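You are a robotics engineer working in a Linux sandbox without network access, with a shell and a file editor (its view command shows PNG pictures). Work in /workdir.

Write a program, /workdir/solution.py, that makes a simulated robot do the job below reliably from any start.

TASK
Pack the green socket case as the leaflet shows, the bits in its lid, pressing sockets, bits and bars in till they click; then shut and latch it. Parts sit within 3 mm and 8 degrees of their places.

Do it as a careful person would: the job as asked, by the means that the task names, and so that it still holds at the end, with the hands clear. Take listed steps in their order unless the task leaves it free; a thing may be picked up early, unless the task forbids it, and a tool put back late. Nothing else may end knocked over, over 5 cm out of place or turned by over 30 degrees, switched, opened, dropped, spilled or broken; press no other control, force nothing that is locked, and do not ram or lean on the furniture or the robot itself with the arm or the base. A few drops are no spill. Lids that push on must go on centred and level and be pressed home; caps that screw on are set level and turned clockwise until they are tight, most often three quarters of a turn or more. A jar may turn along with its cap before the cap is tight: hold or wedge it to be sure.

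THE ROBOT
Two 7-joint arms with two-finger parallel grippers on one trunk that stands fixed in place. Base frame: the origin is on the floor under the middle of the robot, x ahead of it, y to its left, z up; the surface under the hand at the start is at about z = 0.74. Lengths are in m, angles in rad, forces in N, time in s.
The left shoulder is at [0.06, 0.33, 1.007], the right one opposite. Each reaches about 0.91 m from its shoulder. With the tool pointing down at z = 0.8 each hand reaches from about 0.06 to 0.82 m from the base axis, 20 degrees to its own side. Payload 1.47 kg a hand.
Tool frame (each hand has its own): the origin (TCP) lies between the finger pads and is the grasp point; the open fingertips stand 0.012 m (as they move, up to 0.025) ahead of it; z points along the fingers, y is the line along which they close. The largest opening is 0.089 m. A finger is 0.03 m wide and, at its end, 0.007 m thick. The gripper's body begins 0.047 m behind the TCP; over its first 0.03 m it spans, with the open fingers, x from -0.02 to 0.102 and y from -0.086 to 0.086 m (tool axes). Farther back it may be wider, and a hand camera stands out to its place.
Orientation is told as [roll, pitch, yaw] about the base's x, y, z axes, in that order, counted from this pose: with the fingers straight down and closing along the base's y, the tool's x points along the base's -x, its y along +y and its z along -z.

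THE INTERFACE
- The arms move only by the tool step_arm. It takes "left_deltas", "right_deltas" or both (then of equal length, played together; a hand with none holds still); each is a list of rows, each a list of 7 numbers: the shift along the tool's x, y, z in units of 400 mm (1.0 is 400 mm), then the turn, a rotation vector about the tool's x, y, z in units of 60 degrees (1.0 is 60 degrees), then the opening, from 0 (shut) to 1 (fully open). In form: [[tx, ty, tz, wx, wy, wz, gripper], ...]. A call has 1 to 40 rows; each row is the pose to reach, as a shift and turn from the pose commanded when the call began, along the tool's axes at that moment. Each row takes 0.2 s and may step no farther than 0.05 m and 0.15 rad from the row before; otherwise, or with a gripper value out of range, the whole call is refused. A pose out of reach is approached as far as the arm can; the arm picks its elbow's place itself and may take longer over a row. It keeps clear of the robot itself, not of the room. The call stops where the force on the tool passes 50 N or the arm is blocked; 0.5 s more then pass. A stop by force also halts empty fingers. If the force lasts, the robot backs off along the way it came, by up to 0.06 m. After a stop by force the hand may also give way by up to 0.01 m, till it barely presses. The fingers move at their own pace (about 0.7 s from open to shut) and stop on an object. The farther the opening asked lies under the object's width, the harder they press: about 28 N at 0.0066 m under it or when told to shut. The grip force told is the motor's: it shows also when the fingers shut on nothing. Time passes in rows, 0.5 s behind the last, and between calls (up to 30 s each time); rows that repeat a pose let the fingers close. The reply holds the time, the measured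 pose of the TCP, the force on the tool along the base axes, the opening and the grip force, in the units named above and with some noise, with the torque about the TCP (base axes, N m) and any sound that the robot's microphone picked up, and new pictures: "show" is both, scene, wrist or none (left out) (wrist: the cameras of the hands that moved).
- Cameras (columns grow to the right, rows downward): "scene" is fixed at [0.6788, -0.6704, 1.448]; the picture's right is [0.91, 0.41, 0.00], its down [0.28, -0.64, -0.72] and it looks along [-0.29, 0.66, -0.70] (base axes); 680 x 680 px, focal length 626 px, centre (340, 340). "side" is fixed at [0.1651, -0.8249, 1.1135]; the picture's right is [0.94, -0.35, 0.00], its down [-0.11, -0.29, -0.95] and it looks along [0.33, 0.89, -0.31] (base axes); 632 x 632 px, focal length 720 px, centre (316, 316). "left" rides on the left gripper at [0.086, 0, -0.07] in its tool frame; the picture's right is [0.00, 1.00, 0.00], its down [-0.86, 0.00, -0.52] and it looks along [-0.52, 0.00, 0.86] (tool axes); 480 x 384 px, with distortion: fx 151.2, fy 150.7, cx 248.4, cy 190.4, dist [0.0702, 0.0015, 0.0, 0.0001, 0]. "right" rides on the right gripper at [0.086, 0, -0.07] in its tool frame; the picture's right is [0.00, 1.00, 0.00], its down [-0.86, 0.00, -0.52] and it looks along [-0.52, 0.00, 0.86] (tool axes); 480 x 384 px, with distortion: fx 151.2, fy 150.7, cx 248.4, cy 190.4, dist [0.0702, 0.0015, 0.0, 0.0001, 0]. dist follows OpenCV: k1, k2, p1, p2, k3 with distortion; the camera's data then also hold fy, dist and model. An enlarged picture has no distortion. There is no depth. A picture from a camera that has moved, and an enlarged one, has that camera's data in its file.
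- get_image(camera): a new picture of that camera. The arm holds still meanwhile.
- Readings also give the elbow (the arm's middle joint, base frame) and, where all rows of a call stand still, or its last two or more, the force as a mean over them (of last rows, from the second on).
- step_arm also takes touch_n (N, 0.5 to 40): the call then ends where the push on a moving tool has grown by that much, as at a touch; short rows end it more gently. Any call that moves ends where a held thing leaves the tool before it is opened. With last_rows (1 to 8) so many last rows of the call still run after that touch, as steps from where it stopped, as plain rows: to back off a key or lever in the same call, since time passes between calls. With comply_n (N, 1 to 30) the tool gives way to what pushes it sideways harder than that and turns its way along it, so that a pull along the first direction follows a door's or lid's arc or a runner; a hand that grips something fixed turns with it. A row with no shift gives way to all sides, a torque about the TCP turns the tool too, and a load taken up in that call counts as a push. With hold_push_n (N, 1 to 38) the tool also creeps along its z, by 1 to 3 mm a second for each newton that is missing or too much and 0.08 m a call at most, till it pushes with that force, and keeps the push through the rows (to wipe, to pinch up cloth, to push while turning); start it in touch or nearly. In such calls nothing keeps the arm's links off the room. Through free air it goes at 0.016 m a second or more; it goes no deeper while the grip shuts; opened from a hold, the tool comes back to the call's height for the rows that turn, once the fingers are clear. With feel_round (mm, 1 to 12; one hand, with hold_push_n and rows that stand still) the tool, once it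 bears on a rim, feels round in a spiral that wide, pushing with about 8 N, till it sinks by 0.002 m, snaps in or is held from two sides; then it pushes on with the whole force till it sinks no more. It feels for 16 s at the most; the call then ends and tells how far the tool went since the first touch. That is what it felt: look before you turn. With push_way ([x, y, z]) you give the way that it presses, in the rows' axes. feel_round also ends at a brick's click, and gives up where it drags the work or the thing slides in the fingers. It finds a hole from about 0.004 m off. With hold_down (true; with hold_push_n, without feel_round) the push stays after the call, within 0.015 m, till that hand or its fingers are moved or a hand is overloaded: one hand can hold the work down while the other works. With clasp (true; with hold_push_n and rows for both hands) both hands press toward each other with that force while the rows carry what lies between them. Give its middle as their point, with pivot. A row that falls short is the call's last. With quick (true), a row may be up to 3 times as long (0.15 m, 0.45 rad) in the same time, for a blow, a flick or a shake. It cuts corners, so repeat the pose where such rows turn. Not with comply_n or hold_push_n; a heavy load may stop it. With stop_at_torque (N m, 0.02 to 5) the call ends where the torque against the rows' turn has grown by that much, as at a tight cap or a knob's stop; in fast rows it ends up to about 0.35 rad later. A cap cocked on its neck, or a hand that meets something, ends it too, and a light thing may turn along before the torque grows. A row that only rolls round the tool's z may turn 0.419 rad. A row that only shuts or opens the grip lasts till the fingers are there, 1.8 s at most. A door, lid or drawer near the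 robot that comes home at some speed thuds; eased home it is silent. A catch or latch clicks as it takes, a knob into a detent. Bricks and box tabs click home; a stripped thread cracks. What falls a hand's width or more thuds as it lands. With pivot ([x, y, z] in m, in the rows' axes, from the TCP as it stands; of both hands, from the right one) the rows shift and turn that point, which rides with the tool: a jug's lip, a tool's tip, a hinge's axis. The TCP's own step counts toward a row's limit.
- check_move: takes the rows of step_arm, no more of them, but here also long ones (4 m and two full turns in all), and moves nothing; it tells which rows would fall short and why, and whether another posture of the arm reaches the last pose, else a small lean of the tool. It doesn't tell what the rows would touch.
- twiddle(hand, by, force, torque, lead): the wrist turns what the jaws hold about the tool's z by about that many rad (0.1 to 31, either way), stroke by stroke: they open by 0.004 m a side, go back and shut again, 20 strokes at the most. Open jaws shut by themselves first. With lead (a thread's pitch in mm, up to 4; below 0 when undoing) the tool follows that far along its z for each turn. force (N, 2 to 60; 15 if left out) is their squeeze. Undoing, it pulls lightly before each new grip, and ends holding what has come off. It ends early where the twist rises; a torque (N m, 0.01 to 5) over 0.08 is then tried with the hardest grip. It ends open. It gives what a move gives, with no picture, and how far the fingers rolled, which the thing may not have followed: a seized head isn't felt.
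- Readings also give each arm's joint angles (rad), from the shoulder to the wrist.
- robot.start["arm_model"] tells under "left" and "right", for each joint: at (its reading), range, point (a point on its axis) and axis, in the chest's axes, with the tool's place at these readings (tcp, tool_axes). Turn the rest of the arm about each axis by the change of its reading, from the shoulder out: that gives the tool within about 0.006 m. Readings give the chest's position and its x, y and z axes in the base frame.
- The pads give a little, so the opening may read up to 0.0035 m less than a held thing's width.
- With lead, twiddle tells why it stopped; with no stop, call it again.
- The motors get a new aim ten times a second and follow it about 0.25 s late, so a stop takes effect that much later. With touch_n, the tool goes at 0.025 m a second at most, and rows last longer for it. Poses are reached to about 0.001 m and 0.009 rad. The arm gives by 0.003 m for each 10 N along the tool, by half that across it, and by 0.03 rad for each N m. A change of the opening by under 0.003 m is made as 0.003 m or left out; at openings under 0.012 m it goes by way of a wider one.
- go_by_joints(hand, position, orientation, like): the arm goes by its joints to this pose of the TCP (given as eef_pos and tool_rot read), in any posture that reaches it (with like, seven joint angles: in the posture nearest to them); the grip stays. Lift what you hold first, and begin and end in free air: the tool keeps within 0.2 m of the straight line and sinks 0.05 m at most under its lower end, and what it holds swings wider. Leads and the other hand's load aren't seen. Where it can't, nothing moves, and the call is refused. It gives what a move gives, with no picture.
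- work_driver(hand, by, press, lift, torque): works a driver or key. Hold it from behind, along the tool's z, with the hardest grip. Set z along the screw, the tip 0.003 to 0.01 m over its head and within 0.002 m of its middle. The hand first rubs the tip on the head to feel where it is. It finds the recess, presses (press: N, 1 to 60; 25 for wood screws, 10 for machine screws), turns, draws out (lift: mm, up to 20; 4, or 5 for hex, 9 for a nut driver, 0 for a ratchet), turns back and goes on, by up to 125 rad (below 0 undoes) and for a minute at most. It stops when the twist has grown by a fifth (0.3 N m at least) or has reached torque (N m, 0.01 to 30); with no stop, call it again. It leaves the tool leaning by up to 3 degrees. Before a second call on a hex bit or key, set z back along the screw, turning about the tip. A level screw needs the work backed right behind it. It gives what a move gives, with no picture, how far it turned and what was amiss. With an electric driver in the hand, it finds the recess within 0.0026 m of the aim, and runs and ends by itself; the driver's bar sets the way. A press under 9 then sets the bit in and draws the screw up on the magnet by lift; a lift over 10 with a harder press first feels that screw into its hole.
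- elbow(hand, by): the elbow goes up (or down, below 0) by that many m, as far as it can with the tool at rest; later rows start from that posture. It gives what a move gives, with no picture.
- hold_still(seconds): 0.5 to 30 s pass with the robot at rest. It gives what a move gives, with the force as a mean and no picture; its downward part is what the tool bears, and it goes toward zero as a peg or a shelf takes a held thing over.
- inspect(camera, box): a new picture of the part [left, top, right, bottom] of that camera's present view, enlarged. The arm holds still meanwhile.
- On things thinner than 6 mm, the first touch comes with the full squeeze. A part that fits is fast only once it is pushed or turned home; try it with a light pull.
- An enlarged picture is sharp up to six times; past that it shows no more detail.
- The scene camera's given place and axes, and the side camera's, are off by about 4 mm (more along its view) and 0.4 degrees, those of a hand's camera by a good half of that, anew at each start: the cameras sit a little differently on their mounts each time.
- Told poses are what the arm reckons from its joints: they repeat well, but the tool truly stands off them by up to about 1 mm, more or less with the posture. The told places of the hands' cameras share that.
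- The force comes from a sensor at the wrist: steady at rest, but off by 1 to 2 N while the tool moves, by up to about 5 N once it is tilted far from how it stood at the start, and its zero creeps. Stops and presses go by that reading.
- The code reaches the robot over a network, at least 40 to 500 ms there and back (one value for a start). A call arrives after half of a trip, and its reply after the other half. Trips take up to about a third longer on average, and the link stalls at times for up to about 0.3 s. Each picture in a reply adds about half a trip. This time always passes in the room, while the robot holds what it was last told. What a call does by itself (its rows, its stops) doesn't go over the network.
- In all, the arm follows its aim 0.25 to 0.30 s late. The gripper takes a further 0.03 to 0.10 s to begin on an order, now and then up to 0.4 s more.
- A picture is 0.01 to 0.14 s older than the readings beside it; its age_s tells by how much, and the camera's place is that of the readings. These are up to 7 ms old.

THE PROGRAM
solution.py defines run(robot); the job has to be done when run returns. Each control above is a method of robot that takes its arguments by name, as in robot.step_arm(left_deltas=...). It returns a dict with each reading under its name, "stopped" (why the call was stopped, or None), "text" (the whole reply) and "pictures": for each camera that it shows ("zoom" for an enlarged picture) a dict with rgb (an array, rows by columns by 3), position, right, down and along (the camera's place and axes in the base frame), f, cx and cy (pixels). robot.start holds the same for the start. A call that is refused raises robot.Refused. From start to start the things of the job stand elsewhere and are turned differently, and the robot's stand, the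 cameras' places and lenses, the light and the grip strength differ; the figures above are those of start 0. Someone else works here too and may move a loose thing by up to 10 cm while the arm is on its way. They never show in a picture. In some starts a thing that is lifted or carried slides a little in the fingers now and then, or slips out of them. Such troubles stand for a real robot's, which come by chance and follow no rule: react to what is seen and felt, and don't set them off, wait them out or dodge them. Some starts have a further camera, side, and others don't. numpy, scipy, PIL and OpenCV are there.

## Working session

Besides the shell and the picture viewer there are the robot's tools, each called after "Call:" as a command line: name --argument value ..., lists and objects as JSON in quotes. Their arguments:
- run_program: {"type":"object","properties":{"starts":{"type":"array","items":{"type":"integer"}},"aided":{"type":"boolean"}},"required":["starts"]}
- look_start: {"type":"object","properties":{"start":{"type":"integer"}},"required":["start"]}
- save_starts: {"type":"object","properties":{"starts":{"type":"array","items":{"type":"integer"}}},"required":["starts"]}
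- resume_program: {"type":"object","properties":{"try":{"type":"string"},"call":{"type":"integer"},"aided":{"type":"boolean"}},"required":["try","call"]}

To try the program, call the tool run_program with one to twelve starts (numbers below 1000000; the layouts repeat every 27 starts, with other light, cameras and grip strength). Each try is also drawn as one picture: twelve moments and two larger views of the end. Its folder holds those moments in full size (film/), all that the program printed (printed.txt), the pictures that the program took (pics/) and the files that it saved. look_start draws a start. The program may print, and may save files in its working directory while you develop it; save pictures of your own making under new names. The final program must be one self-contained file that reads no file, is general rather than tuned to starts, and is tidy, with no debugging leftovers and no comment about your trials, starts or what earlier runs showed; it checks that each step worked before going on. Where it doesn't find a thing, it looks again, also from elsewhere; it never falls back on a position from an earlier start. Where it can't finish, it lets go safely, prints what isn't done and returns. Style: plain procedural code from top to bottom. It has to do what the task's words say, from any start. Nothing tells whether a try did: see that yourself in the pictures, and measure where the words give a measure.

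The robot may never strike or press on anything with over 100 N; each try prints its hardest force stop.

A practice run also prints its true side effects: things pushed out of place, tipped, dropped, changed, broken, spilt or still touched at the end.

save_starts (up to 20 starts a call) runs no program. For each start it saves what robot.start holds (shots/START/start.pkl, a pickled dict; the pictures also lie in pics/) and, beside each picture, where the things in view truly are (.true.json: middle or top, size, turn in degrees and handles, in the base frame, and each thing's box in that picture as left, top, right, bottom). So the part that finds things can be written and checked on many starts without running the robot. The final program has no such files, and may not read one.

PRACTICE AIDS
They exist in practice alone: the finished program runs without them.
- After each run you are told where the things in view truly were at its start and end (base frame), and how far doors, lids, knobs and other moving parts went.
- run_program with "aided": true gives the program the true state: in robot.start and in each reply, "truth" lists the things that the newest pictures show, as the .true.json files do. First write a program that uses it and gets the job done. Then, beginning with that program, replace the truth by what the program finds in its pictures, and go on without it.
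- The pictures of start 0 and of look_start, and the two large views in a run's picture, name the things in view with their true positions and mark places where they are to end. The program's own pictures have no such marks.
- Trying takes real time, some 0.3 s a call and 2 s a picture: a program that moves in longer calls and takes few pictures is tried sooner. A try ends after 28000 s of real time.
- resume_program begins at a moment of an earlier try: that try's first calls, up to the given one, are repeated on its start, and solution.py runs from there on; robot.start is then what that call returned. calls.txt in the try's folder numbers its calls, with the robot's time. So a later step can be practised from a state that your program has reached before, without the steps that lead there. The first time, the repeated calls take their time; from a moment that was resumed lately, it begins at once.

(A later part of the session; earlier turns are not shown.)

```bash
cd /workdir; ls; wc -l src/*.py; ls runs | tail -5; cat src/10_geometry.py src/20_arm.py src/30_pictures.py
```

```text
build.py
dev
exp
pics
runs
shots
solution.py
src
start0
tmp
   92 src/10_geometry.py
  110 src/20_arm.py
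  108 src/30_pictures.py
  111 src/35_fit.py
  121 src/40_things.py
  144 src/45_finding.py
  202 src/50_clear.py
  106 src/55_looking.py
  162 src/60_planning.py
   97 src/70_handling.py
   94 src/75_seating.py
   48 src/90_main.py
 1395 total
014_start4
014_start5
016_start0
016_start3
016_start5
"""Pack the socket case, then shut and latch it."""
import itertools
import time  #dev

import cv2
import numpy as np
from scipy import ndimage
from scipy.spatial.transform import Rotation

MM = 0.001
DEG = np.pi / 180
HANDS = ("left", "right")


class Setback(Exception):
    """A step did not work out; the caller looks again and starts it anew."""


# ---------------------------------------------------------------- geometry

UP = np.array([0.0, 0.0, 1.0])
DOWN = np.diag([-1.0, 1.0, -1.0, 1.0])


def shift(x=0.0, y=0.0, z=0.0):
    pose = np.eye(4)
    pose[:3, 3] = x, y, z
    return pose


def turn(x=0.0, y=0.0, z=0.0):
    pose = np.eye(4)
    pose[:3, :3] = cv2.Rodrigues(np.array([x, y, z], float))[0]
    return pose


def inverse(pose):
    return np.linalg.inv(pose)


def moved_to(pose, position):
    return shift(*(position - pose[:3, 3])) @ pose


def apply(pose, points):
    return np.asarray(points, float) @ pose[:3, :3].T + pose[:3, 3]


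def rotation_vector(pose):
    return Rotation.from_matrix(pose[..., :3, :3]).as_rotvec()


def norm(vectors):
    return np.linalg.norm(vectors, axis=-1)


def unit(vectors):
    return vectors / np.maximum(norm(vectors), 1e-12)[..., None]


def wrap(angle):
    return (angle + np.pi) % (2 * np.pi) - np.pi


def heading(vector):
    return np.arctan2(vector[1], vector[0])


def gap(a, b):
    """Distance and angle between two poses."""
    cosine = (np.sum(a[:3, :3] * b[:3, :3]) - 1) / 2
    return norm(a[:3, 3] - b[:3, 3]), np.arccos(np.clip(cosine, -1, 1))


def tool_pose(position, yaw, lean=(0.0, 0.0)):
    return shift(*position) @ turn(z=yaw) @ turn(lean[0], lean[1]) @ DOWN


def yaw_and_lean(pose):
    upright = pose @ DOWN
    yaw = np.arctan2(upright[1, 0] - upright[0, 1], upright[0, 0] + upright[1, 1])
    return yaw, rotation_vector(turn(z=-yaw) @ upright)[:2]


def line(start, end, pace=0.04, winding=0):
    """Tool poses from start to end, a row apart; winding adds whole turns about the vertical."""
    (yaw0, lean0), (yaw1, lean1) = yaw_and_lean(start), yaw_and_lean(end)
    sweep = wrap(yaw1 - yaw0) + 2 * np.pi * winding
    way = end[:3, 3] - start[:3, 3]
    rows = int(np.ceil(max(norm(way) / pace, np.hypot(sweep, 1.3 * norm(lean1 - lean0)) / 0.135, 1)))
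    return [tool_pose(start[:3, 3] + t * way, yaw0 + t * sweep, lean0 + t * (lean1 - lean0))
            for t in np.arange(1, rows + 1) / rows]


# ---------------------------------------------------------------- the arms

FULL_OPENING = 0.089


def tip_reach(opening):
    """How far the fingertips stand ahead of the TCP; they swing on links 55 mm long."""
    return np.sqrt(0.055 ** 2 - (opening / 2 - 0.009) ** 2) - 0.030


def note_readings(job, reply):
    for hand in HANDS:
        arm = job[hand]
        pose = shift(*reply[hand + "_eef_pos"])
        pose[:3, :3] = Rotation.from_euler("xyz", reply[hand + "_tool_rot"]).as_matrix()
        arm["pose"] = pose @ DOWN
        arm["joints"] = np.array(reply[hand + "_joint angles"], float)
        arm["force"] = np.array(reply[hand + "_ft_force"], float)
        arm["width"] = float(reply[hand + "_gripper_width"])


def forward(arm, joints):
    """Tool poses, joint places and joint axes for a batch of joint angles."""
    model = arm["model"]
    rotation = np.tile(arm["chest"][:3, :3], (len(joints), 1, 1))
    offset = np.tile(arm["chest"][:3, 3], (len(joints), 1))
    places, axes = [], []
    for point, axis, angle in zip(model["point"], unit(model["axis"]), (joints - model["at"]).T):
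        places.append(rotation @ point + offset)
        axes.append(rotation @ axis)
        rotation = rotation @ Rotation.from_rotvec(angle[:, None] * axis).as_matrix()
        offset = places[-1] - rotation @ point
    poses = np.tile(np.eye(4), (len(joints), 1, 1))
    poses[:, :3, :3] = rotation @ model["tool_axes"].T
    poses[:, :3, 3] = rotation @ model["tcp"] + offset
    return poses, np.stack(places, 1), np.stack(axes, 1)


def solve_joints(arm, joints, goals, rounds):
    """Least-motion inverse kinematics: the joints, what is left of the error, and the joint places."""
    for _ in range(rounds + 1):
        poses, places, axes = forward(arm, joints)
        error = np.hstack([goals[:, :3, 3] - poses[:, :3, 3],
                           0.3 * rotation_vector(goals[:, :3, :3] @ poses[:, :3, :3].transpose(0, 2, 1))])
        if norm(error).max() < 0.5 * MM:
            break
        columns = np.concatenate([np.cross(axes, poses[:, None, :3, 3] - places), 0.3 * axes], 2)
        square = columns.transpose(0, 2, 1) @ columns + 1e-4 * np.eye(6)
        step = (columns @ np.linalg.solve(square, error[..., None]))[..., 0]
        joints = joints + step / np.maximum(np.abs(step).max(1, keepdims=True) / 0.4, 1)
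    return joints, norm(error), places


def easy_postures(arm, goals):
    """The elbow-up joints for each goal, reached from a posture that faces it."""
    model = arm["model"]
    outward = goals[:, :3, 3] - 0.25 * goals[:, :3, 2] - apply(arm["chest"], model["point"][0])
    bearing = heading(outward.T)
    upright = goals @ DOWN
    yaw = np.arctan2(upright[:, 1, 0] - upright[:, 0, 1], upright[:, 0, 0] + upright[:, 1, 1])
    sense = np.sign(model["axis"][0][2])
    seeds = np.tile([0.0, 0.2, 0.0, 1.9, 0.0, 1.04, 0.0], (len(goals), 1))
    seeds[:, 0] = sense * bearing
    seeds[:, 6] = sense * wrap(bearing - yaw + np.pi)
    joints, error, places = solve_joints(arm, seeds, goals, 14)
    joints[:, 6] = wrap(joints[:, 6])
    return joints, error, places


def slack(arm, joints, error):
    """How far postures are from the joints' ends and from a stretched elbow, in rad; below 0 if out of reach."""
    low, high = arm["model"]["range"].T
    room = np.minimum(joints - low, high - joints)
    room[:, 3] = np.minimum(joints[:, 3] - 0.45, 2 * (high[3] - joints[:, 3]) + 0.05)
    return np.where(error < 2 * MM, room.min(1), -1.0)


def play(job, hand, poses, opening=None, **options):
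    """Send the tool through the poses, a row each. Returns why it stopped, or None."""
    arm = job[hand]
    if opening is not None:
        arm["opening"] = float(np.clip(opening, 0, FULL_OPENING))
    poses = list(poses)
    job["heard"] = ""
    while poses:
        rows = []
        for pose in poses[:40]:
            change = inverse(arm["aim"]) @ pose
            rows.append([*map(float, change[:3, 3] / 0.4), *map(float, rotation_vector(change) / (60 * DEG)),
                         arm["opening"] / FULL_OPENING])
        reply = job["robot"].step_arm(**{hand + "_deltas": rows}, **options)
        note_readings(job, reply)
        job["heard"] += reply["text"]
        arm["aim"], poses = poses[len(rows) - 1], poses[len(rows):]
        distance, angle = gap(arm["aim"], arm["pose"])
        log_move(job, hand, reply, len(rows), options)  #dev
        if reply["stopped"] or (distance - 1.2 * MM * norm(arm["force"]) > 6 * MM) or angle > 0.1:
            arm["aim"] = arm["pose"] if angle > 0.02 else moved_to(arm["aim"], arm["pose"][:3, 3])
            return reply["stopped"] or "the arm fell short"
    return None


def give(arm, direction):
    """Where to aim, per metre of over-travel, so that the springy arm pushes purely along the direction."""
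    poses, places, axes = forward(arm, arm["joints"][None])
    columns = np.cross(axes[0], apply(poses[0], [0, 0, 0.025]) - places[0])
    way = columns.T @ columns @ direction
    return 0.3 * direction + 0.7 * way / (way @ direction)


# ---------------------------------------------------------------- pictures

WHITE = np.array([1.03, 1.0, 0.905], np.float32)
# Two mixes of red, green and blue in which the checks of the tablecloth cancel out.
UNCHECKED = np.array([[-0.548, 0.458, 1.090], [-0.624, 1.619, -0.995]], np.float32)
# Middle of the hue and its half width in degrees, and the least saturation.
HUES = {"red": (3, 8, 0.42), "orange": (21, 8, 0.50), "yellow": (50, 11, 0.42), "green": (122, 12, 0.38),
        "blue": (226, 10, 0.38), "purple": (275, 16, 0.30), "pink": (339, 12, 0.22),
        "shell": (146, 18, 0.20), "cloth": (204, 12, 0.12), "floor": (28, 12, 0.16)}
LAYERS = ["edge", *HUES, "white", "dark", "busy"]
EDGE_BINS = 8


def camera_pose(picture):
    pose = shift(*picture["position"])
    axes = np.stack([picture["right"], picture["down"], picture["along"]], 1)
    pose[:3, :3] = Rotation.from_matrix(axes).as_matrix()
    return pose


def ring(centre, radius, count=12):
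    angles = np.arange(count) * 2 * np.pi / count
    return np.asarray(centre) + radius * np.stack([np.cos(angles), np.sin(angles), 0 * angles], 1)


def photograph(job, hand, points):
    """An enlarged picture of the points, taken by the hand's camera."""
    arm = job[hand]
    lens = arm["lens"]
    seen = apply(inverse(arm["pose"] @ arm["mount"]), points)
    flat = np.clip(seen[:, :2] / np.maximum(seen[:, 2:], 0.02), -2, 2)
    square = (flat ** 2).sum(1, keepdims=True)
    flat *= 1 + lens["dist"][0] * square + lens["dist"][1] * square ** 2
    pixels = flat * [lens["f"], lens["fy"]] + [lens["cx"], lens["cy"]]
    size = np.array(lens["rgb"].shape[1::-1])
    half = size / 2 * np.clip((np.ptp(pixels, axis=0) / size).max(), 1 / 6, 0.8)
    middle = np.clip((pixels.min(0) + pixels.max(0)) / 2, half, size - half)
    box = [int(round(side)) for side in (*(middle - half), *(middle + half))]
    picture = job["robot"].inspect(camera=hand, box=box)["pictures"]["zoom"]
    arm["pose"] = camera_pose(picture) @ inverse(arm["mount"])
    return {"rgb": np.asarray(picture["rgb"]), "f": picture["f"], "centre": np.array([picture["cx"], picture["cy"]]),
            "camera": shift(*arm["pose"][:3, :3] @ arm["mount_error"]) @ camera_pose(picture),
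            "tool": arm["pose"], "width": arm["width"], "layers": {}}


def project(view, points):
    """Pixel places and depths of the points."""
    seen = (points - view["camera"][:3, 3]) @ view["camera"][:3, :3]
    depth = np.maximum(seen[..., 2], 0.01)
    return seen[..., :2] * (view["f"] / depth)[..., None] + (view["centre"] - 0.5), depth


def ramp(value, low, high):
    return np.clip((value - low) / (high - low), 0, 1)


def develop(view):
    """Colours, and edges other than those of the cloth's pattern."""
    soft = cv2.GaussianBlur(view["rgb"] / WHITE, (0, 0), 1.0)
    mixes = soft @ UNCHECKED.T
    level = cv2.GaussianBlur(soft.max(2), (0, 0), 3) + 25
    slopes = np.stack([cv2.Sobel(mixes, -1, 1, 0), cv2.Sobel(mixes, -1, 0, 1)], -1)
    strength = norm(slopes)
    slope = np.where(strength[..., :1] > strength[..., 1:], slopes[:, :, 0], slopes[:, :, 1]) / level[..., None]
    across, down = (np.ascontiguousarray(1000 * part, np.int16) for part in np.moveaxis(slope, 2, 0))
    view["layers"].update(hsv=cv2.cvtColor(soft, cv2.COLOR_RGB2HSV), plain=mixes[..., 0], slope=slope,
                          lines=cv2.Canny(across, down, 170, 300, L2gradient=True) > 0)


def layer(view, name):
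    """For "edge", the distance to the nearest edge of each direction; else how well each pixel fits the name."""
    layers = view["layers"]
    if not layers:
        develop(view)
    if name not in layers:
        hue, saturation, value = np.moveaxis(layers["hsv"], 2, 0)
        if name == "edge":
            direction = np.arctan2(layers["slope"][..., 0], -layers["slope"][..., 1])
            near = [np.abs(wrap(2 * direction - 2 * np.pi * i / EDGE_BINS)) < 48 * DEG for i in range(EDGE_BINS)]
            layers[name] = np.stack([cv2.distanceTransform(np.uint8(~(layers["lines"] & chosen)), cv2.DIST_L2, 5)
                                     for chosen in near])
        elif name == "white":
            layers[name] = ramp(saturation, 0.3, 0.2) * (1 - layer(view, "dark"))
        elif name == "dark":
            brightest = cv2.blur(cv2.dilate(value, np.ones((61, 61), np.uint8)), (61, 61))
            layers[name] = ramp(value / brightest, 0.55, 0.35)
        elif name == "busy":
            plain = np.uint8(np.clip(layers["plain"], 0, 255))
            ground = cv2.medianBlur(plain, 101)
            layers[name] = ramp(cv2.absdiff(plain, ground) / (np.float32(ground) + 20), 0.06, 0.18)
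        else:
            middle, half, least = HUES[name]
            off = np.abs((hue - middle + 180) % 360 - 180)
            layers[name] = ramp(off, half + 2, half - 2) * ramp(saturation, least - 0.06, least + 0.06)
            layers[name] *= ramp(value, 20, 35)
    return layers[name]


def clear_pixels(view, solids):
    """The pixels that none of the solids, given by their corners, cover."""
    clear = np.zeros(view["rgb"].shape[:2], np.uint8)
    clear[3:-3, 3:-3] = 1
    for corners in solids:
        hull = cv2.convexHull(np.int32(np.clip(project(view, corners)[0], -9000, 9000)))
        cv2.fillConvexPoly(clear, hull, 0)
    return clear > 0
```

```bash
cd /workdir; cat src/35_fit.py src/40_things.py
```

```text
# ---------------------------------------------------------------- fitting models to pictures
# A model is a table of marks. Each has a place, the direction of its edge, the direction from which it can be
# seen, a radius by which it lies out on a round body's outline, the layer that it is to match, and a weight.

def marks(points, weight, match="edge", along=(1, 0, 0), facing=(0, 0, 0), radius=0.0):
    table = np.zeros((len(points), 12))
    table[:, :3], table[:, 3:6], table[:, 6:9] = np.asarray(points) * MM, unit(np.asarray(along, float)), facing
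    table[:, 9:] = radius * MM, LAYERS.index(match), weight / len(points)
    return table


def stroke(start, end, weight, count=6):
    return marks(np.linspace(start, end, 2 * count + 1)[1::2], weight, along=np.subtract(end, start))


def circle(centre, radius, weight, count=16):
    spokes = ring(0, 1, count)
    return marks(centre + radius * spokes, weight, along=np.cross(spokes, (0, 0, 1)))


def frame(x0, x1, y0, y1, z, weight, count=3):
    corners = [(x0, y0, z), (x1, y0, z), (x1, y1, z), (x0, y1, z)]
    return np.vstack([stroke(corners[i - 1], corners[i], weight / 4, count) for i in range(4)])


def patch(xs, ys, z, weight, match):
    return marks(list(itertools.product(xs, ys, [z])), weight, match)


def flanks(x0, x1, radius, weight, match="edge", count=8):
    """Both outlines of a cylinder that lies along x."""
    axis = np.linspace((x0, 0, 0), (x1, 0, 0), count)
    return np.vstack([marks(axis, weight / 2, match, radius=side * radius) for side in (1, -1)])


def hoop(x, radius, weight, match="edge", face=0, count=20):
    """A circle round x: on the cylinder's side, or on the end face that looks toward face * x."""
    spokes = np.roll(ring(0, 1, count), 1, axis=1)
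    return marks((x, 0, 0) + radius * spokes, weight, match, np.cross(spokes, (1, 0, 0)),
                 (face, 0, 0) if face else spokes)


def pixel_index(view, pixels):
    rows, columns = view["rgb"].shape[:2]
    whole = (pixels + 0.5).astype(int)
    return np.clip(whole[..., 1], 0, rows - 1) * columns + np.clip(whole[..., 0], 0, columns - 1)


def aspect(view, clear, model, poses):
    """For each pose: where the marks lie on the body, which of them show, and the bin of their edge's direction."""
    rotations, places = poses[:, :3, :3], poses[:, None, :3, 3]
    to_eye = (view["camera"][:3, 3] - places) @ rotations - model[:, :3]
    sideways = np.cross(model[:, 3:6], to_eye)
    points = model[:, :3] + sideways * (model[:, 9] / np.sqrt(np.maximum(norm(sideways) ** 2 - model[:, 9] ** 2,
                                                                         1e-6)))[..., None]
    pixels = project(view, points @ rotations.transpose(0, 2, 1) + places)[0]
    ahead = project(view, (points + MM * model[:, 3:6]) @ rotations.transpose(0, 2, 1) + places)[0] - pixels
    bins = np.round(np.arctan2(ahead[..., 1], ahead[..., 0]) / np.pi * EDGE_BINS).astype(int) % EDGE_BINS
    turned_to_eye = (unit(to_eye) * model[:, 6:9]).sum(-1) >= 0.2 * norm(model[:, 6:9])
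    return points, turned_to_eye & clear.ravel()[pixel_index(view, pixels)], bins


def agreement(views, clears, model, poses, tolerance):
    """How well the poses, in groups that lie near their first, match the views: about 0 to 1."""
    total, possible = 0.0, 0.03 * np.abs(model[:, 11]).sum()
    for view, clear in zip(views, clears):
        points, shown, bins = aspect(view, clear, model, poses[:, 0])
        pixels, depth = project(view, points[:, None] @ poses[..., :3, :3].swapaxes(2, 3) + poses[..., None, :3, 3])
        index = pixel_index(view, pixels)
        weights = (shown * model[:, 11])[:, None]
        possible = possible + np.maximum(weights, 0).sum(-1)
        for number in np.unique(model[:, 10]).astype(int):
            chosen = model[:, 10] == number
            values = layer(view, LAYERS[number]).ravel()
            if number == 0:
                distance = values[index[..., chosen] + clear.size * bins[:, None, chosen]]
                match = 1 / (1 + (distance / (0.7 + tolerance * view["f"] / depth[:, :1, chosen])) ** 2)
            else:
                match = values[index[..., chosen]]
            total = total + (match * weights[..., chosen]).sum(-1)
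    return total / possible


def fit(views, model, guesses, spread, axes=np.eye(4), hidden=(), rounds=12):
    """The pose near one of the guesses that matches the views best, and its agreement.

    spread tells how far it may lie from a guess: three shifts in mm and three turns in degrees along the axes.
    hidden lists solids that stand before the thing."""
    random = np.random.default_rng(0)
    clears = [clear_pixels(view, hidden) for view in views]
    guesses = np.reshape(guesses, (-1, 4, 4))
    scale = np.array(spread) * np.repeat([MM, DEG], 3)
    offsets = np.zeros((len(guesses), 6))
    reach = max(scale[:3].max(), MM)
    for step in np.geomspace(1, 0.12 * MM / reach, rounds):
        tries = random.normal(size=(len(guesses), 48 if len(guesses) > 4 else 160, 6)) * step * (scale > 0)
        tries *= random.uniform(size=(*tries.shape[:2], 1)) * 1.2 + 0.2
        tries[:, 0] = 0
        tries += offsets[:, None]
        changes = (tries * scale).reshape(-1, 2, 3) @ axes[:3, :3].T
        poses = np.repeat(guesses, tries.shape[1], axis=0)
        poses[:, :3, 3] += changes[:, 0]
        poses[:, :3, :3] = Rotation.from_rotvec(changes[:, 1]).as_matrix() @ poses[:, :3, :3]
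        poses = poses.reshape(len(guesses), -1, 4, 4)
        scores = agreement(views, clears, model, poses, 0.25 * MM + 0.4 * step * reach) - 0.002 * norm(tries) ** 2
        best = scores.argmax(1)
        kept = np.argsort(-scores.max(1))[:max(2, int(0.7 * len(guesses)))]
        guesses, offsets = guesses[kept], tries[kept, best[kept]]
    return poses[kept[0], best[kept[0]]], scores.max()


# ---------------------------------------------------------------- the things of the job, in mm
# A part's x runs along it: toward a socket's hexagon, a bit's or bar's tip, the ratchet's handle.
# The case's origin is on the table under the middle of its tray, with x toward the hinge.

SOCKETS = [(10, "red", 17), (11, "orange", 18), (12, "yellow", 18.5), (13, "green", 19),
           (14, "blue", 20.5), (15, "purple", 22), (17, "pink", 24), (19, "white", 26)]
BITS = ["red", "orange", "yellow", "green", "blue", "purple", "white"]
PEGS = [110.1, 79.85, 49.3, 18.4, -12.55, -43.9, -75.4, -107.2]
BIT_CLIPS = [105, 70, 35, 0, -35, -70, -105]


def band(x0, x1, radius, colour):
    rims = [hoop(x0, radius, 2), hoop(x1, radius, 2)]
    if colour == "white":
        return np.vstack([*rims, hoop((x0 + x1) / 2, radius, 1, colour)])
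    inside = [hoop(x, radius, 1.5, colour, count=12) for x in (x0 + 1, (x0 + x1) / 2, x1 - 1)]
    beside = [hoop(x, radius, -1.5, colour, count=12) for x in (x0 - 1.2, x1 + 1.2)]
    return np.vstack([*rims, *inside, *beside, flanks(x0, x1, radius + 1.2, -2, colour, 4)])


def socket_model(size, colour, radius):
    return np.vstack([flanks(-14, 14, radius, 3), band(-3, 10.7, radius, colour),
                      hoop(-14.3, radius, 1), hoop(14.3, radius, 1),
                      hoop(-15, radius - 0.6, 1, face=-1), hoop(15, radius - 0.6, 1.5, face=1),
                      hoop(-15, 3, 0.5, "dark", -1, 6), hoop(15, 0.53 * size, 0.7, face=1)])


def bit_model(colour):
    return np.vstack([flanks(-24, 0, 8.6, 3), band(-16, -1, 8.6, colour), hoop(-24.3, 8.5, 1.5),
                      hoop(-25, 7.9, 0.5, face=-1), hoop(-25, 3, 0.3, "dark", -1, 6),
                      flanks(7, 13, 3.6, 0.7, count=3), flanks(15, 22, 2.7, 0.7, count=3),
                      flanks(8, 23, 1, 1.5, "dark", 5), flanks(12, 23, 7, -0.7, "dark", 3)])


def bar_model(length):
    end = length / 2
    return np.vstack([flanks(1 - end, 20 - end, 8.5, 2), flanks(27 - end, end - 12, 5.8, 3, count=16),
                      flanks(end - 9, end - 1, 4.9, 0.7, count=3), hoop(0.7 - end, 8.5, 1.5),
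                      hoop(-end, 7.9, 0.5, face=-1), hoop(-end, 3, 0.3, "dark", -1, 6),
                      *[hoop(x, 5.9, 0.7, count=12) for x in (25 - end, -3.5, 12.5, end - 11)],
                      stroke((end, -3, 4), (end, 3, 4), 0.4, 3)])


def ratchet_model():
    handle = np.vstack([flanks(22, 92, 9.7, 2, count=10), flanks(22, 92, 5, 1, "dark"), hoop(14.5, 10.4, 2, "red"),
                        hoop(11.4, 10.4, 1.5), hoop(17.9, 10.4, 1.5)])
    handle[:, 2] -= 3.3 * MM
    return np.vstack([handle, circle((-85.5, 0, 3), 15.7, 1.5), circle((-85.5, 0, 3.5), 11.7, 2),
                      marks(ring((-85.5, 0, 3.5), 9.5), 1, "dark"),
                      *[stroke((-55, y, -1), (8, y, -1), 0.7, 10) for y in (-5.7, 5.7)]])


def case_model():
    rows = [patch(np.linspace(-55, 215, 10), (-133, 133), 27, 1, "shell"),
            patch((-72, 72, 84, 228), np.linspace(-110, 110, 6), 27, 1, "shell")]
    for y, colour in zip(BIT_CLIPS, BITS):
        rows += [frame(99.7, 119.7, y - 15, y + 15, 5, 1.5), frame(157, 181, y - 3.7, y + 3.7, 5, 0.7, 2),
                 patch((101.5, 118), (y - 10, y + 10), 5, 0.7, colour)]
    for y, (_, colour, width) in zip(PEGS, SOCKETS):
        rows += [circle((47, y, 5), width / 2 + 1.6, 1.5), marks(ring((47, y, 5), width / 2 - 0.5, 6), 0.7, colour)]
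    for x, half, y0, y1 in [(-3, 5.7, 95, 5), (-3, 5.7, -70, -90), (-47, 6.2, 55, -15), (-47, 10.2, -23, -80)]:
        rows += [stroke((x + side, y0, 5), (x + side, y1, 5), 0.5) for side in (half, -half)]
    rows += [stroke((x - 4, y, 5), (x + 4, y, 5), 0.3, 2) for x, y in [(-3, -28.2), (-3, -44.3), (-3, -119.6), (-47, -108.1)]]
    return np.vstack(rows)


def finger_model(opening):
    tip, rows = tip_reach(opening) / MM, []
    for side in (1, -1):
        pad, plate, back = side * (opening / MM / 2 + np.array([0, 2, 6.2]))
        rows += [stroke((-15, pad, tip - 30), (-15, pad, tip - 6), 1, 10),
                 stroke((-10, pad, tip - 1), (10, pad, tip - 1), 1, 10),
                 stroke((16, back, tip - 16), (16, back, tip - 5), 1, 10),
                 stroke((15, plate, tip - 1.4), (15, back, tip - 1.4), 0.7)]
    return np.vstack(rows)


def new_part(name, kind, colour, model, length, width, rest, seat, facing, slope=0.0):
    """rest and slope tell how it lies on the table, seat and facing how it sits in the case."""
    return {"name": name, "kind": kind, "colour": colour, "model": model, "length": length * MM, "width": width * MM,
            "rest": shift(z=rest * MM) @ turn(y=slope * DEG), "seat": shift(*np.multiply(seat, MM)) @ facing,
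            "pose": None, "seated": False, "failed grips": []}


def leaflet_parts():
    """The parts in the order in which the leaflet packs them."""
    upright, rightward = turn(y=-90 * DEG), turn(z=-90 * DEG)
    parts = [new_part(f"{size} mm socket", "socket", colour, socket_model(size, colour, width / 2),
                      30, width, width / 2, (47, y, 20), upright) for (size, colour, width), y in zip(SOCKETS, PEGS)]
    parts += [new_part("long bar", "bar", "white", bar_model(150), 150, 17, 7.25, (-3, 47, 16), rightward, 1.3),
              new_part("short bar", "bar", "white", bar_model(75), 75, 17, 7.45, (-3, -82.1, 16), rightward, 3.5),
              new_part("ratchet", "ratchet", "red", ratchet_model(), 203, 26, 13, (-47, -6, 19), rightward)]
    return parts + [new_part(f"{colour} bit", "bit", colour, bit_model(colour), 50, 17.3, 8.6, (156, y, 17), np.eye(4))
                    for colour, y in zip(BITS, BIT_CLIPS)]


def box_corners(low, high):
    return np.array(list(itertools.product(*zip(low, high)))) * MM


def finger_solids(view):
    """The fingers that stand in a view, by their corners."""
    tip, half = tip_reach(view["width"]) / MM, view["width"] / MM / 2
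    boxes = [box_corners((-17, half - 1, tip - 45), (17, half + 7.5, tip + 1)),
             box_corners((-9, half, tip - 60), (9, half + 15, tip - 6))]
    return [apply(view["tool"], corners * (1, side, 1)) for corners in boxes for side in (1, -1)]


def part_solid(part, pose, margin=1.5):
    """The corners of a prism round the part."""
    spokes = np.roll(ring(0, part["width"] / 2 + margin * MM), 1, axis=1)
    end = np.array([part["length"] / 2 + margin * MM, 0, 0])
    return apply(pose, np.vstack([spokes - end, spokes + end]))


def case_solids(case):
    """The open case and its latch flap, by their corners."""
    return [apply(case, box_corners((-76, -137, 0), (234, 137, 28))),
            apply(case, box_corners((234, -25, 20), (266, 25, 34)))]
```

```bash
cd /workdir; cat src/45_finding.py src/50_clear.py
```

```text
# ---------------------------------------------------------------- finding things on the table

TABLE = 0.74
CELL = 2 * MM
GRID = np.stack(np.meshgrid(np.arange(0.2, 0.98, CELL), np.arange(-0.66, 0.66, CELL), [TABLE], indexing="ij"), -1)[:, :, 0]


def from_above(view, image, height):
    """The image laid onto the grid at that height over the table."""
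    pixels = np.float32(project(view, GRID + (0, 0, height))[0])
    return cv2.remap(np.float32(image), pixels, None, cv2.INTER_LINEAR)


def blobs(mask, closing, least_area):
    """The grid points of each patch in the mask, the largest first; sizes in mm."""
    disc = cv2.getStructuringElement(cv2.MORPH_ELLIPSE, (int(closing * MM / CELL) | 1,) * 2)
    labels, _ = ndimage.label(cv2.morphologyEx(np.uint8(mask), cv2.MORPH_CLOSE, disc))
    areas = np.bincount(labels.ravel())[1:] * (CELL / MM) ** 2
    return [GRID[labels == i + 1] for i in np.argsort(-areas) if areas[i] >= least_area]


def spots(views, name, hidden=(), height=0.012):
    """Where any of the views shows that layer."""
    return np.any([from_above(view, layer(view, name) * clear_pixels(view, [*hidden, *finger_solids(view)]), height) > 0.5
                   for view in views], axis=0)


def mosaic(views):
    """One top view of the table, with the exposures evened out."""
    total, cover = np.zeros(GRID.shape, np.float32), np.full(GRID.shape[:2], 1e-6, np.float32)
    for view in views:
        colours = from_above(view, view["rgb"], 0)
        inside = from_above(view, clear_pixels(view, finger_solids(view)), 0) > 0.99
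        common = inside & (cover > 0.5) & (colours.max(2) < 245) & (colours.min(2) > 15)
        gain = np.median(total[common, 1] / cover[common] / colours[common, 1]) if common.sum() > 50 else 1
        total += colours * (gain * inside)[..., None]
        cover += inside
    return {"rgb": total / cover[..., None], "layers": {}}


def find_room(views):
    """The cloth's corners, the wall's distance and the foot of the leaflet that leans on the wall."""
    top = mosaic(views)
    cloths = blobs(layer(top, "cloth") > 0.5, 20, 8000)
    if not cloths:
        raise Setback("the table is not in view")
    low, high = np.percentile(np.vstack(cloths), [0.5, 99.5], axis=0)
    plain = layer(top, "plain")
    on_cloth = np.all((GRID >= low - 0.01) & (GRID <= high + 0.01), axis=2)
    beside = np.all((GRID >= low - (-0.05, 0.05, 0)) & (GRID <= high + 0.05), axis=2) & ~on_cloth
    pale = (plain > 1.55 * np.median(plain[beside])) & (GRID[..., 0] > high[0] - 0.08)
    pale &= ~ndimage.binary_closing(layer(top, "cloth") > 0.5, np.ones((11, 11)))
    behind = blobs(ndimage.binary_opening(pale, np.ones((3, 3))), 10, 5000)
    if not behind:
        raise Setback("the wall is not in view")
    behind = np.vstack(behind)
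    ys = GRID[0, (GRID[0, :, 1] > low[1]) & (GRID[0, :, 1] < high[1]), 1]
    ends = np.array([behind[behind[:, 1] == y, 0].min(initial=GRID[-1, 0, 0]) for y in ys])
    wall = np.percentile(ends, 60) - 0.004
    near = ndimage.binary_opening(ends < wall - 0.05, np.ones(15))
    leaflet = (np.median(ends[near]), ys[near].max()) if near.any() else None
    return {"cloth": (low, high), "wall": wall, "leaflet": leaflet}


def views_of(views, point, radius):
    """The views that show the place, grouped by where they were taken from; the nearest group first."""
    groups = {}
    for view in sorted(views, key=lambda view: norm(view["camera"][:3, 3] - point)):
        pixels = project(view, np.vstack([ring(point, radius), ring(point, radius / 3)]))[0]
        if np.all((pixels > 0) & (pixels < view["rgb"].shape[1::-1]), axis=1).mean() > 0.2:
            eye = next((eye for eye in groups if norm(view["camera"][:3, 3] - eye) < 0.01), None)
            groups.setdefault(eye or tuple(view["camera"][:3, 3]), []).append(view)
    return list(groups.values())


def find_case(views, hidden=()):
    """The pose of the open case, from two of its coloured labels or discs that lie the right way apart; or None."""
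    prints = [(colour, (109.7, y)) for colour, y in zip(BITS[:-1], BIT_CLIPS)]
    prints += [(colour, (47, y)) for (_, colour, _), y in zip(SOCKETS[:-1], PEGS)]
    seen = {colour: [points.mean(0)[:2] for points in blobs(spots(views, colour, hidden, 0.005), 8, 120)[:8]]
            for colour, _ in prints}
    matches = [(np.multiply(place, MM), point) for colour, place in prints for point in seen[colour]]
    guesses = [shift(*p, TABLE) @ turn(z=heading(q - p) - heading(b - a)) @ shift(*-a)
               for (a, p), (b, q) in itertools.combinations(matches, 2)
               if norm(b - a) > 0.02 and abs(norm(q - p) - norm(b - a)) < 0.005]
    guesses.sort(key=lambda guess: -sum(norm(apply(guess, (*a, 0))[:2] - p) < 0.007 for a, p in matches))
    for group in views_of(views, apply(guesses[0], (0.1, 0, 0)), 0.1) if guesses else ():
        pose, score = fit(group, case_model(), guesses[:12], (3, 3, 0, 0, 0, 1.5),
                          hidden=[*hidden, *finger_solids(group[0])])
        log("case score %.2f" % score)  #dev
        if score > 0.42:
            return pose
    return None


def is_upright(pose):
    return abs(pose[2, 0]) > 0.7


def fit_lying(views, part, point, hidden):
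    """The best pose of a part that lies or stands on the table with its colour near the point, and its agreement."""
    poses = [shift(*point[:2], TABLE) @ turn(z=yaw) @ part["rest"] @ shift(-colour_offset(part))
             for yaw in np.arange(0, 360, 20 if part["length"] < 0.07 else 10) * DEG]
    fits = [fit(views, part["model"], poses, (4, 4, 0, 0, 0, 7), hidden=hidden)]
    for way in (90, -90) if part["kind"] == "socket" else ():
        poses = [shift(*point[:2], TABLE + part["length"] / 2) @ turn(y=way * DEG)] * 8
        fits.append(fit(views, part["model"], poses, (5, 5, 0, 0, 0, 0), hidden=hidden, rounds=9))
    return max(fits, key=lambda found: found[1])


def colour_offset(part):
    """How far ahead of a part's middle the patch lies by which it is noticed."""
    return 0.0 if part["colour"] == "white" else {"socket": 0.004, "bit": -0.008, "ratchet": 0.014}[part["kind"]]


def find_parts(job, views, parts):
    """Give a pose to those of the parts that lie loose in the views, the coloured ones first."""
    room, shell = job["room"], case_solids(job["case"])
    for part in parts:
        part["pose"] = None
    for colour in sorted({part["colour"] for part in parts}, key=LAYERS.index):
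        known = [part_solid(part, part["pose"], 5) for part in job["parts"] if part["pose"] is not None]
        sightings = []
        mask = spots(views, "busy" if colour == "white" else colour, shell + known)
        mask &= (GRID[..., 0] > room["cloth"][0][0] - 0.04) & (GRID[..., 0] < room["wall"] - 0.02)
        if room["leaflet"]:
            mask &= (GRID[..., 0] < room["leaflet"][0] - 0.012) | (GRID[..., 1] > room["leaflet"][1] + 0.03)
        if colour == "white":
            mask &= ~ndimage.binary_dilation(ndimage.binary_opening(spots(views, "floor"), iterations=5), iterations=5)
            mask = ndimage.binary_opening(ndimage.binary_closing(mask, iterations=2), iterations=2)
        for number, points in enumerate(blobs(mask, 8, 300 if colour == "white" else 60)[:8]):
            for part in parts:
                if part["colour"] == colour:
                    for group in views_of(views, points.mean(0), part["length"] / 2)[:2]:
                        pose, score = fit_lying(group, part, points.mean(0), shell + finger_solids(group[0]))
                        sightings.append((score, number, part, pose))
        log(colour, *["%s@%d %.2f" % (p["name"], n, s) for s, n, p, _ in sorted(sightings, key=lambda a: -a[0])[:9]])  #dev
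        taken = set()
        for score, number, part, pose in sorted(sightings, key=lambda sighting: -sighting[0]):
            if score > 0.45 and part["pose"] is None and number not in taken:
                part["pose"] = pose
                taken.add(number)


# ---------------------------------------------------------------- keeping clear

TRAVEL_HEIGHT = TABLE + 0.095


def gripper_balls(opening):
    """The gripper as balls: x, y, z and radius in the tool's frame."""
    tip, half = tip_reach(opening) / MM, opening / MM / 2
    outline = [(x, tip) for x in range(-12, 13, 6)] + [(x, tip - back) for x in (-16, 16) for back in (3, 11, 20, 30)]
    balls = [(x, half + y, z, 0) for x, z in outline for y in (0, 6.2)]
    balls += [(x, half + 13, tip - back, 0) for x in (-8, 0, 8) for back in (9, 19, 30)]
    balls += [(0, half + 18, tip - 48, 15), (0, 36 + 0.72 * half, -45, 20), (4, 25, -75, 32), (88, 10, -80, 15),
              (100, 10, -84, 15)]
    balls += [(x, -y, z, radius) for x, y, z, radius in balls]
    balls += [(0, 0, -125, 50), (-40, 0, -100, 22), (55, 0, -105, 18), (0, 0, -185, 50), (0, 0, -250, 65)]
    return np.array(balls) * MM


def part_balls(part, hold):
    radius = part["width"] / 2
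    end = part["length"] / 2 - 0.7 * radius
    axis = np.linspace((-end, 0, 0), (end, 0, 0), int(end / 0.006) + 2)
    return np.hstack([apply(hold, axis), np.full((len(axis), 1), radius)])


def block(pose, low, high, is_round=False):
    """A box, or a cylinder along x, between two corners in mm."""
    low, high = np.multiply(low, MM), np.multiply(high, MM)
    return inverse(pose @ shift(*(low + high) / 2)), (high - low) / 2, is_round


def room_blocks(job):
    room = job["room"]
    blocks = [block(shift(room["wall"], 0, TABLE), (0, -2000, 0), (300, 2000, 2000))]
    if room["leaflet"]:
        foot = shift(*room["leaflet"], TABLE)
        blocks.append(block(foot @ turn(y=15 * DEG), (-3, -600, -50), (200, 8, 380)))
    for hand in HANDS:
        shoulder = apply(job[hand]["chest"], job[hand]["model"]["point"][0])
        blocks.append(block(shift(*shoulder[:2], TABLE), (-70, -70, 0), (70, 70, 200)))
    return blocks


def case_blocks(case):
    boxes = [((-75, -136, 0), (232, 136, 2)), ((-75, -136, 0), (-69, 136, 27)), ((69, -136, 0), (87, 136, 29)),
             ((225, -136, 0), (232, 136, 27)), ((-75, 130, 0), (232, 136, 27)), ((-75, -136, 0), (232, -130, 27)),
             ((232, -95, 0), (239, 95, 27)), ((232, -23, 0), (263, 23, 36)), ((-79, -23, 0), (-75, 23, 16))]
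    return [block(case, low, high) for low, high in boxes]


def part_blocks(parts):
    halves = [np.array([part["length"], part["width"], part["width"]]) / MM / 2 for part in parts]
    return [block(part["pose"], -half, half, True) for part, half in zip(parts, halves) if part["pose"] is not None]


def obstacles(job, without=None):
    others = [part for part in job["parts"] if part is not without]
    return room_blocks(job) + case_blocks(job["case"]) + part_blocks(others)


def distance_to(blocks, points):
    nearest = np.full(points.shape[:-1], 1.0)
    for to_block, half, is_round in blocks:
        local = np.abs(apply(to_block, points))
        if is_round:
            local[..., 1], local[..., 2] = np.hypot(local[..., 1], local[..., 2]), 0
        outside = local - half
        nearest = np.minimum(nearest, norm(np.maximum(outside, 0)) + np.minimum(outside.max(-1), 0))
    return nearest


def clearance(blocks, poses, balls):
    """For each tool pose, the least room round the balls. The table's height is well known, so its room counts more."""
    points = balls[:, :3] @ poses[:, :3, :3].transpose(0, 2, 1) + poses[:, None, :3, 3]
    over_table = 4 * (points[..., 2] - balls[:, 3] - TABLE)
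    return np.minimum(distance_to(blocks, points) - balls[:, 3], over_table).min(1)


def raised(poses, height=TRAVEL_HEIGHT):
    poses = np.array(poses)
    poses[..., 2, 3] = np.maximum(poses[..., 2, 3], height)
    return poses


def reach(job, hand, poses):
    """The joints' slack at the poses and at travel height over them."""
    joints, error, _ = easy_postures(job[hand], np.concatenate([poses, raised(poses)]))
    return slack(job[hand], joints, error).reshape(2, -1).min(0)


def strain(room, joint_slack, least_room):
    """The cost of poses with that much room and slack."""
    cost = 0.25 * np.maximum(6 - room / MM, 0) ** 1.5 + 25 * np.maximum(0.45 - joint_slack, 0) ** 2
    return np.where((room > least_room) & (joint_slack > 0.05), cost, np.inf)


def route(job, hand, goal, balls):
    """Rows from where the hand is to the goal, at travel height and clear of the wall and the leaflet."""
    arm = job[hand]
    start, end = raised(arm["aim"]), raised(goal)
    drawn_in = [shift(min(job["room"]["wall"] - 0.33 - pose[0, 3], 0)) @ pose for pose in (start, end)]
    options = []
    for (a, b), winding in itertools.product([(start, end), drawn_in], (0, 1, -1)):
        stages = [(arm["aim"], start, 0), (start, a, 0), (a, b, winding), (b, end, 0)]
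        rows = [row for one, other, turns in stages if max(gap(one, other)) > 1e-4
                for row in line(one, other, 0.03, turns)] or [end]
        joints, error, _ = easy_postures(arm, np.array(rows))
        wrist = np.abs(np.diff([arm["joints"][6], *joints[:, 6]])).max()
        merit = min(slack(arm, joints, error).min(), 10 * clearance(room_blocks(job), np.array(rows), balls).min())
        options.append((merit - (wrist > 3), rows))
        if options[-1][0] > 0.05:
            break
    return max(options, key=lambda option: option[0])[1]


def swing(job, hand, goal):
    """Take the empty hand over the goal by its joints, into an easy posture, if the way is free."""
    arm = job[hand]
    height = TRAVEL_HEIGHT + 0.03
    goal = raised(goal, height)
    joints = easy_postures(arm, goal[None])[0][0]
    if gap(arm["aim"], goal)[0] < 0.15 and np.abs(joints - arm["joints"])[:6].max() < 0.5:
        return
    if arm["aim"][2, 3] < height:
        play(job, hand, line(arm["aim"], raised(arm["aim"], height)))
    way = forward(arm, np.linspace(arm["joints"], joints, 16))[0]
    if "room" in job and clearance(room_blocks(job), way, gripper_balls(arm["opening"])).min() < 0.015:
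        return
    angles = Rotation.from_matrix((goal @ DOWN)[:3, :3]).as_euler("xyz")
    try:
        reply = job["robot"].go_by_joints(hand=hand, position=goal[:3, 3].tolist(), orientation=angles.tolist(),
                                          like=joints.tolist())
    except job["robot"].Refused as refusal:
        log("refused", refusal)  #dev
        return
    note_readings(job, reply)
    arm["aim"] = arm["pose"] if reply["stopped"] else goal
    log_move(job, hand, reply, 0, {})  #dev


def glide(job, hand, goal, opening=None, pace=0.03):
    """A straight move through free air."""
    stopped = play(job, hand, line(job[hand]["aim"], goal, pace), opening)
    if stopped:
        raise Setback(f"the {hand} hand was stopped: {stopped}")


def travel(job, hand, goal, opening=None):
    """Bring the hand, and what it holds, to travel height over the goal."""
    arm = job[hand]
    balls = gripper_balls(arm["opening"])
    if arm["part"]:
        balls = np.vstack([balls, part_balls(arm["part"], arm["hold"])])
    else:
        swing(job, hand, goal)
    arm["parked"] = False
    stopped = play(job, hand, route(job, hand, goal, balls), opening)
    if stopped:
        raise Setback(f"the {hand} hand was stopped on its way: {stopped}")


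def settle(job, hand, goal):
    """Go to the goal and take out what the arm stands off it."""
    arm = job[hand]
    glide(job, hand, goal, pace=0.015)
    for _ in range(3):
        if norm((goal - arm["pose"])[:2, 3]) < 0.4 * MM:
            break
        arm["aim"] = moved_to(goal, (goal + 4 * arm["pose"])[:3, 3] / 5)
        glide(job, hand, goal)


def feel(job, hand, goal, force):
    """Go slowly toward the goal; tells whether something was touched."""
    return bool(play(job, hand, line(job[hand]["aim"], goal, 0.003), touch_n=force))


def side_of(hand):
    return 1 if hand == "left" else -1


def other(hand):
    return HANDS[1 - HANDS.index(hand)]


def park(job, hand):
    if not job[hand]["parked"]:
        goal = tool_pose((0.3, 0.5 * side_of(hand), TABLE + 0.29), 2.3 * side_of(hand))
        fly(job, hand, goal)
        job[hand]["parked"] = True


def fly(job, hand, goal, opening=None):
    """Bring the empty hand to a pose high over the table."""
    if "room" in job:
        travel(job, hand, goal, opening)
    else:
        swing(job, hand, goal)
        glide(job, hand, goal, opening)
    job[hand]["parked"] = False
```

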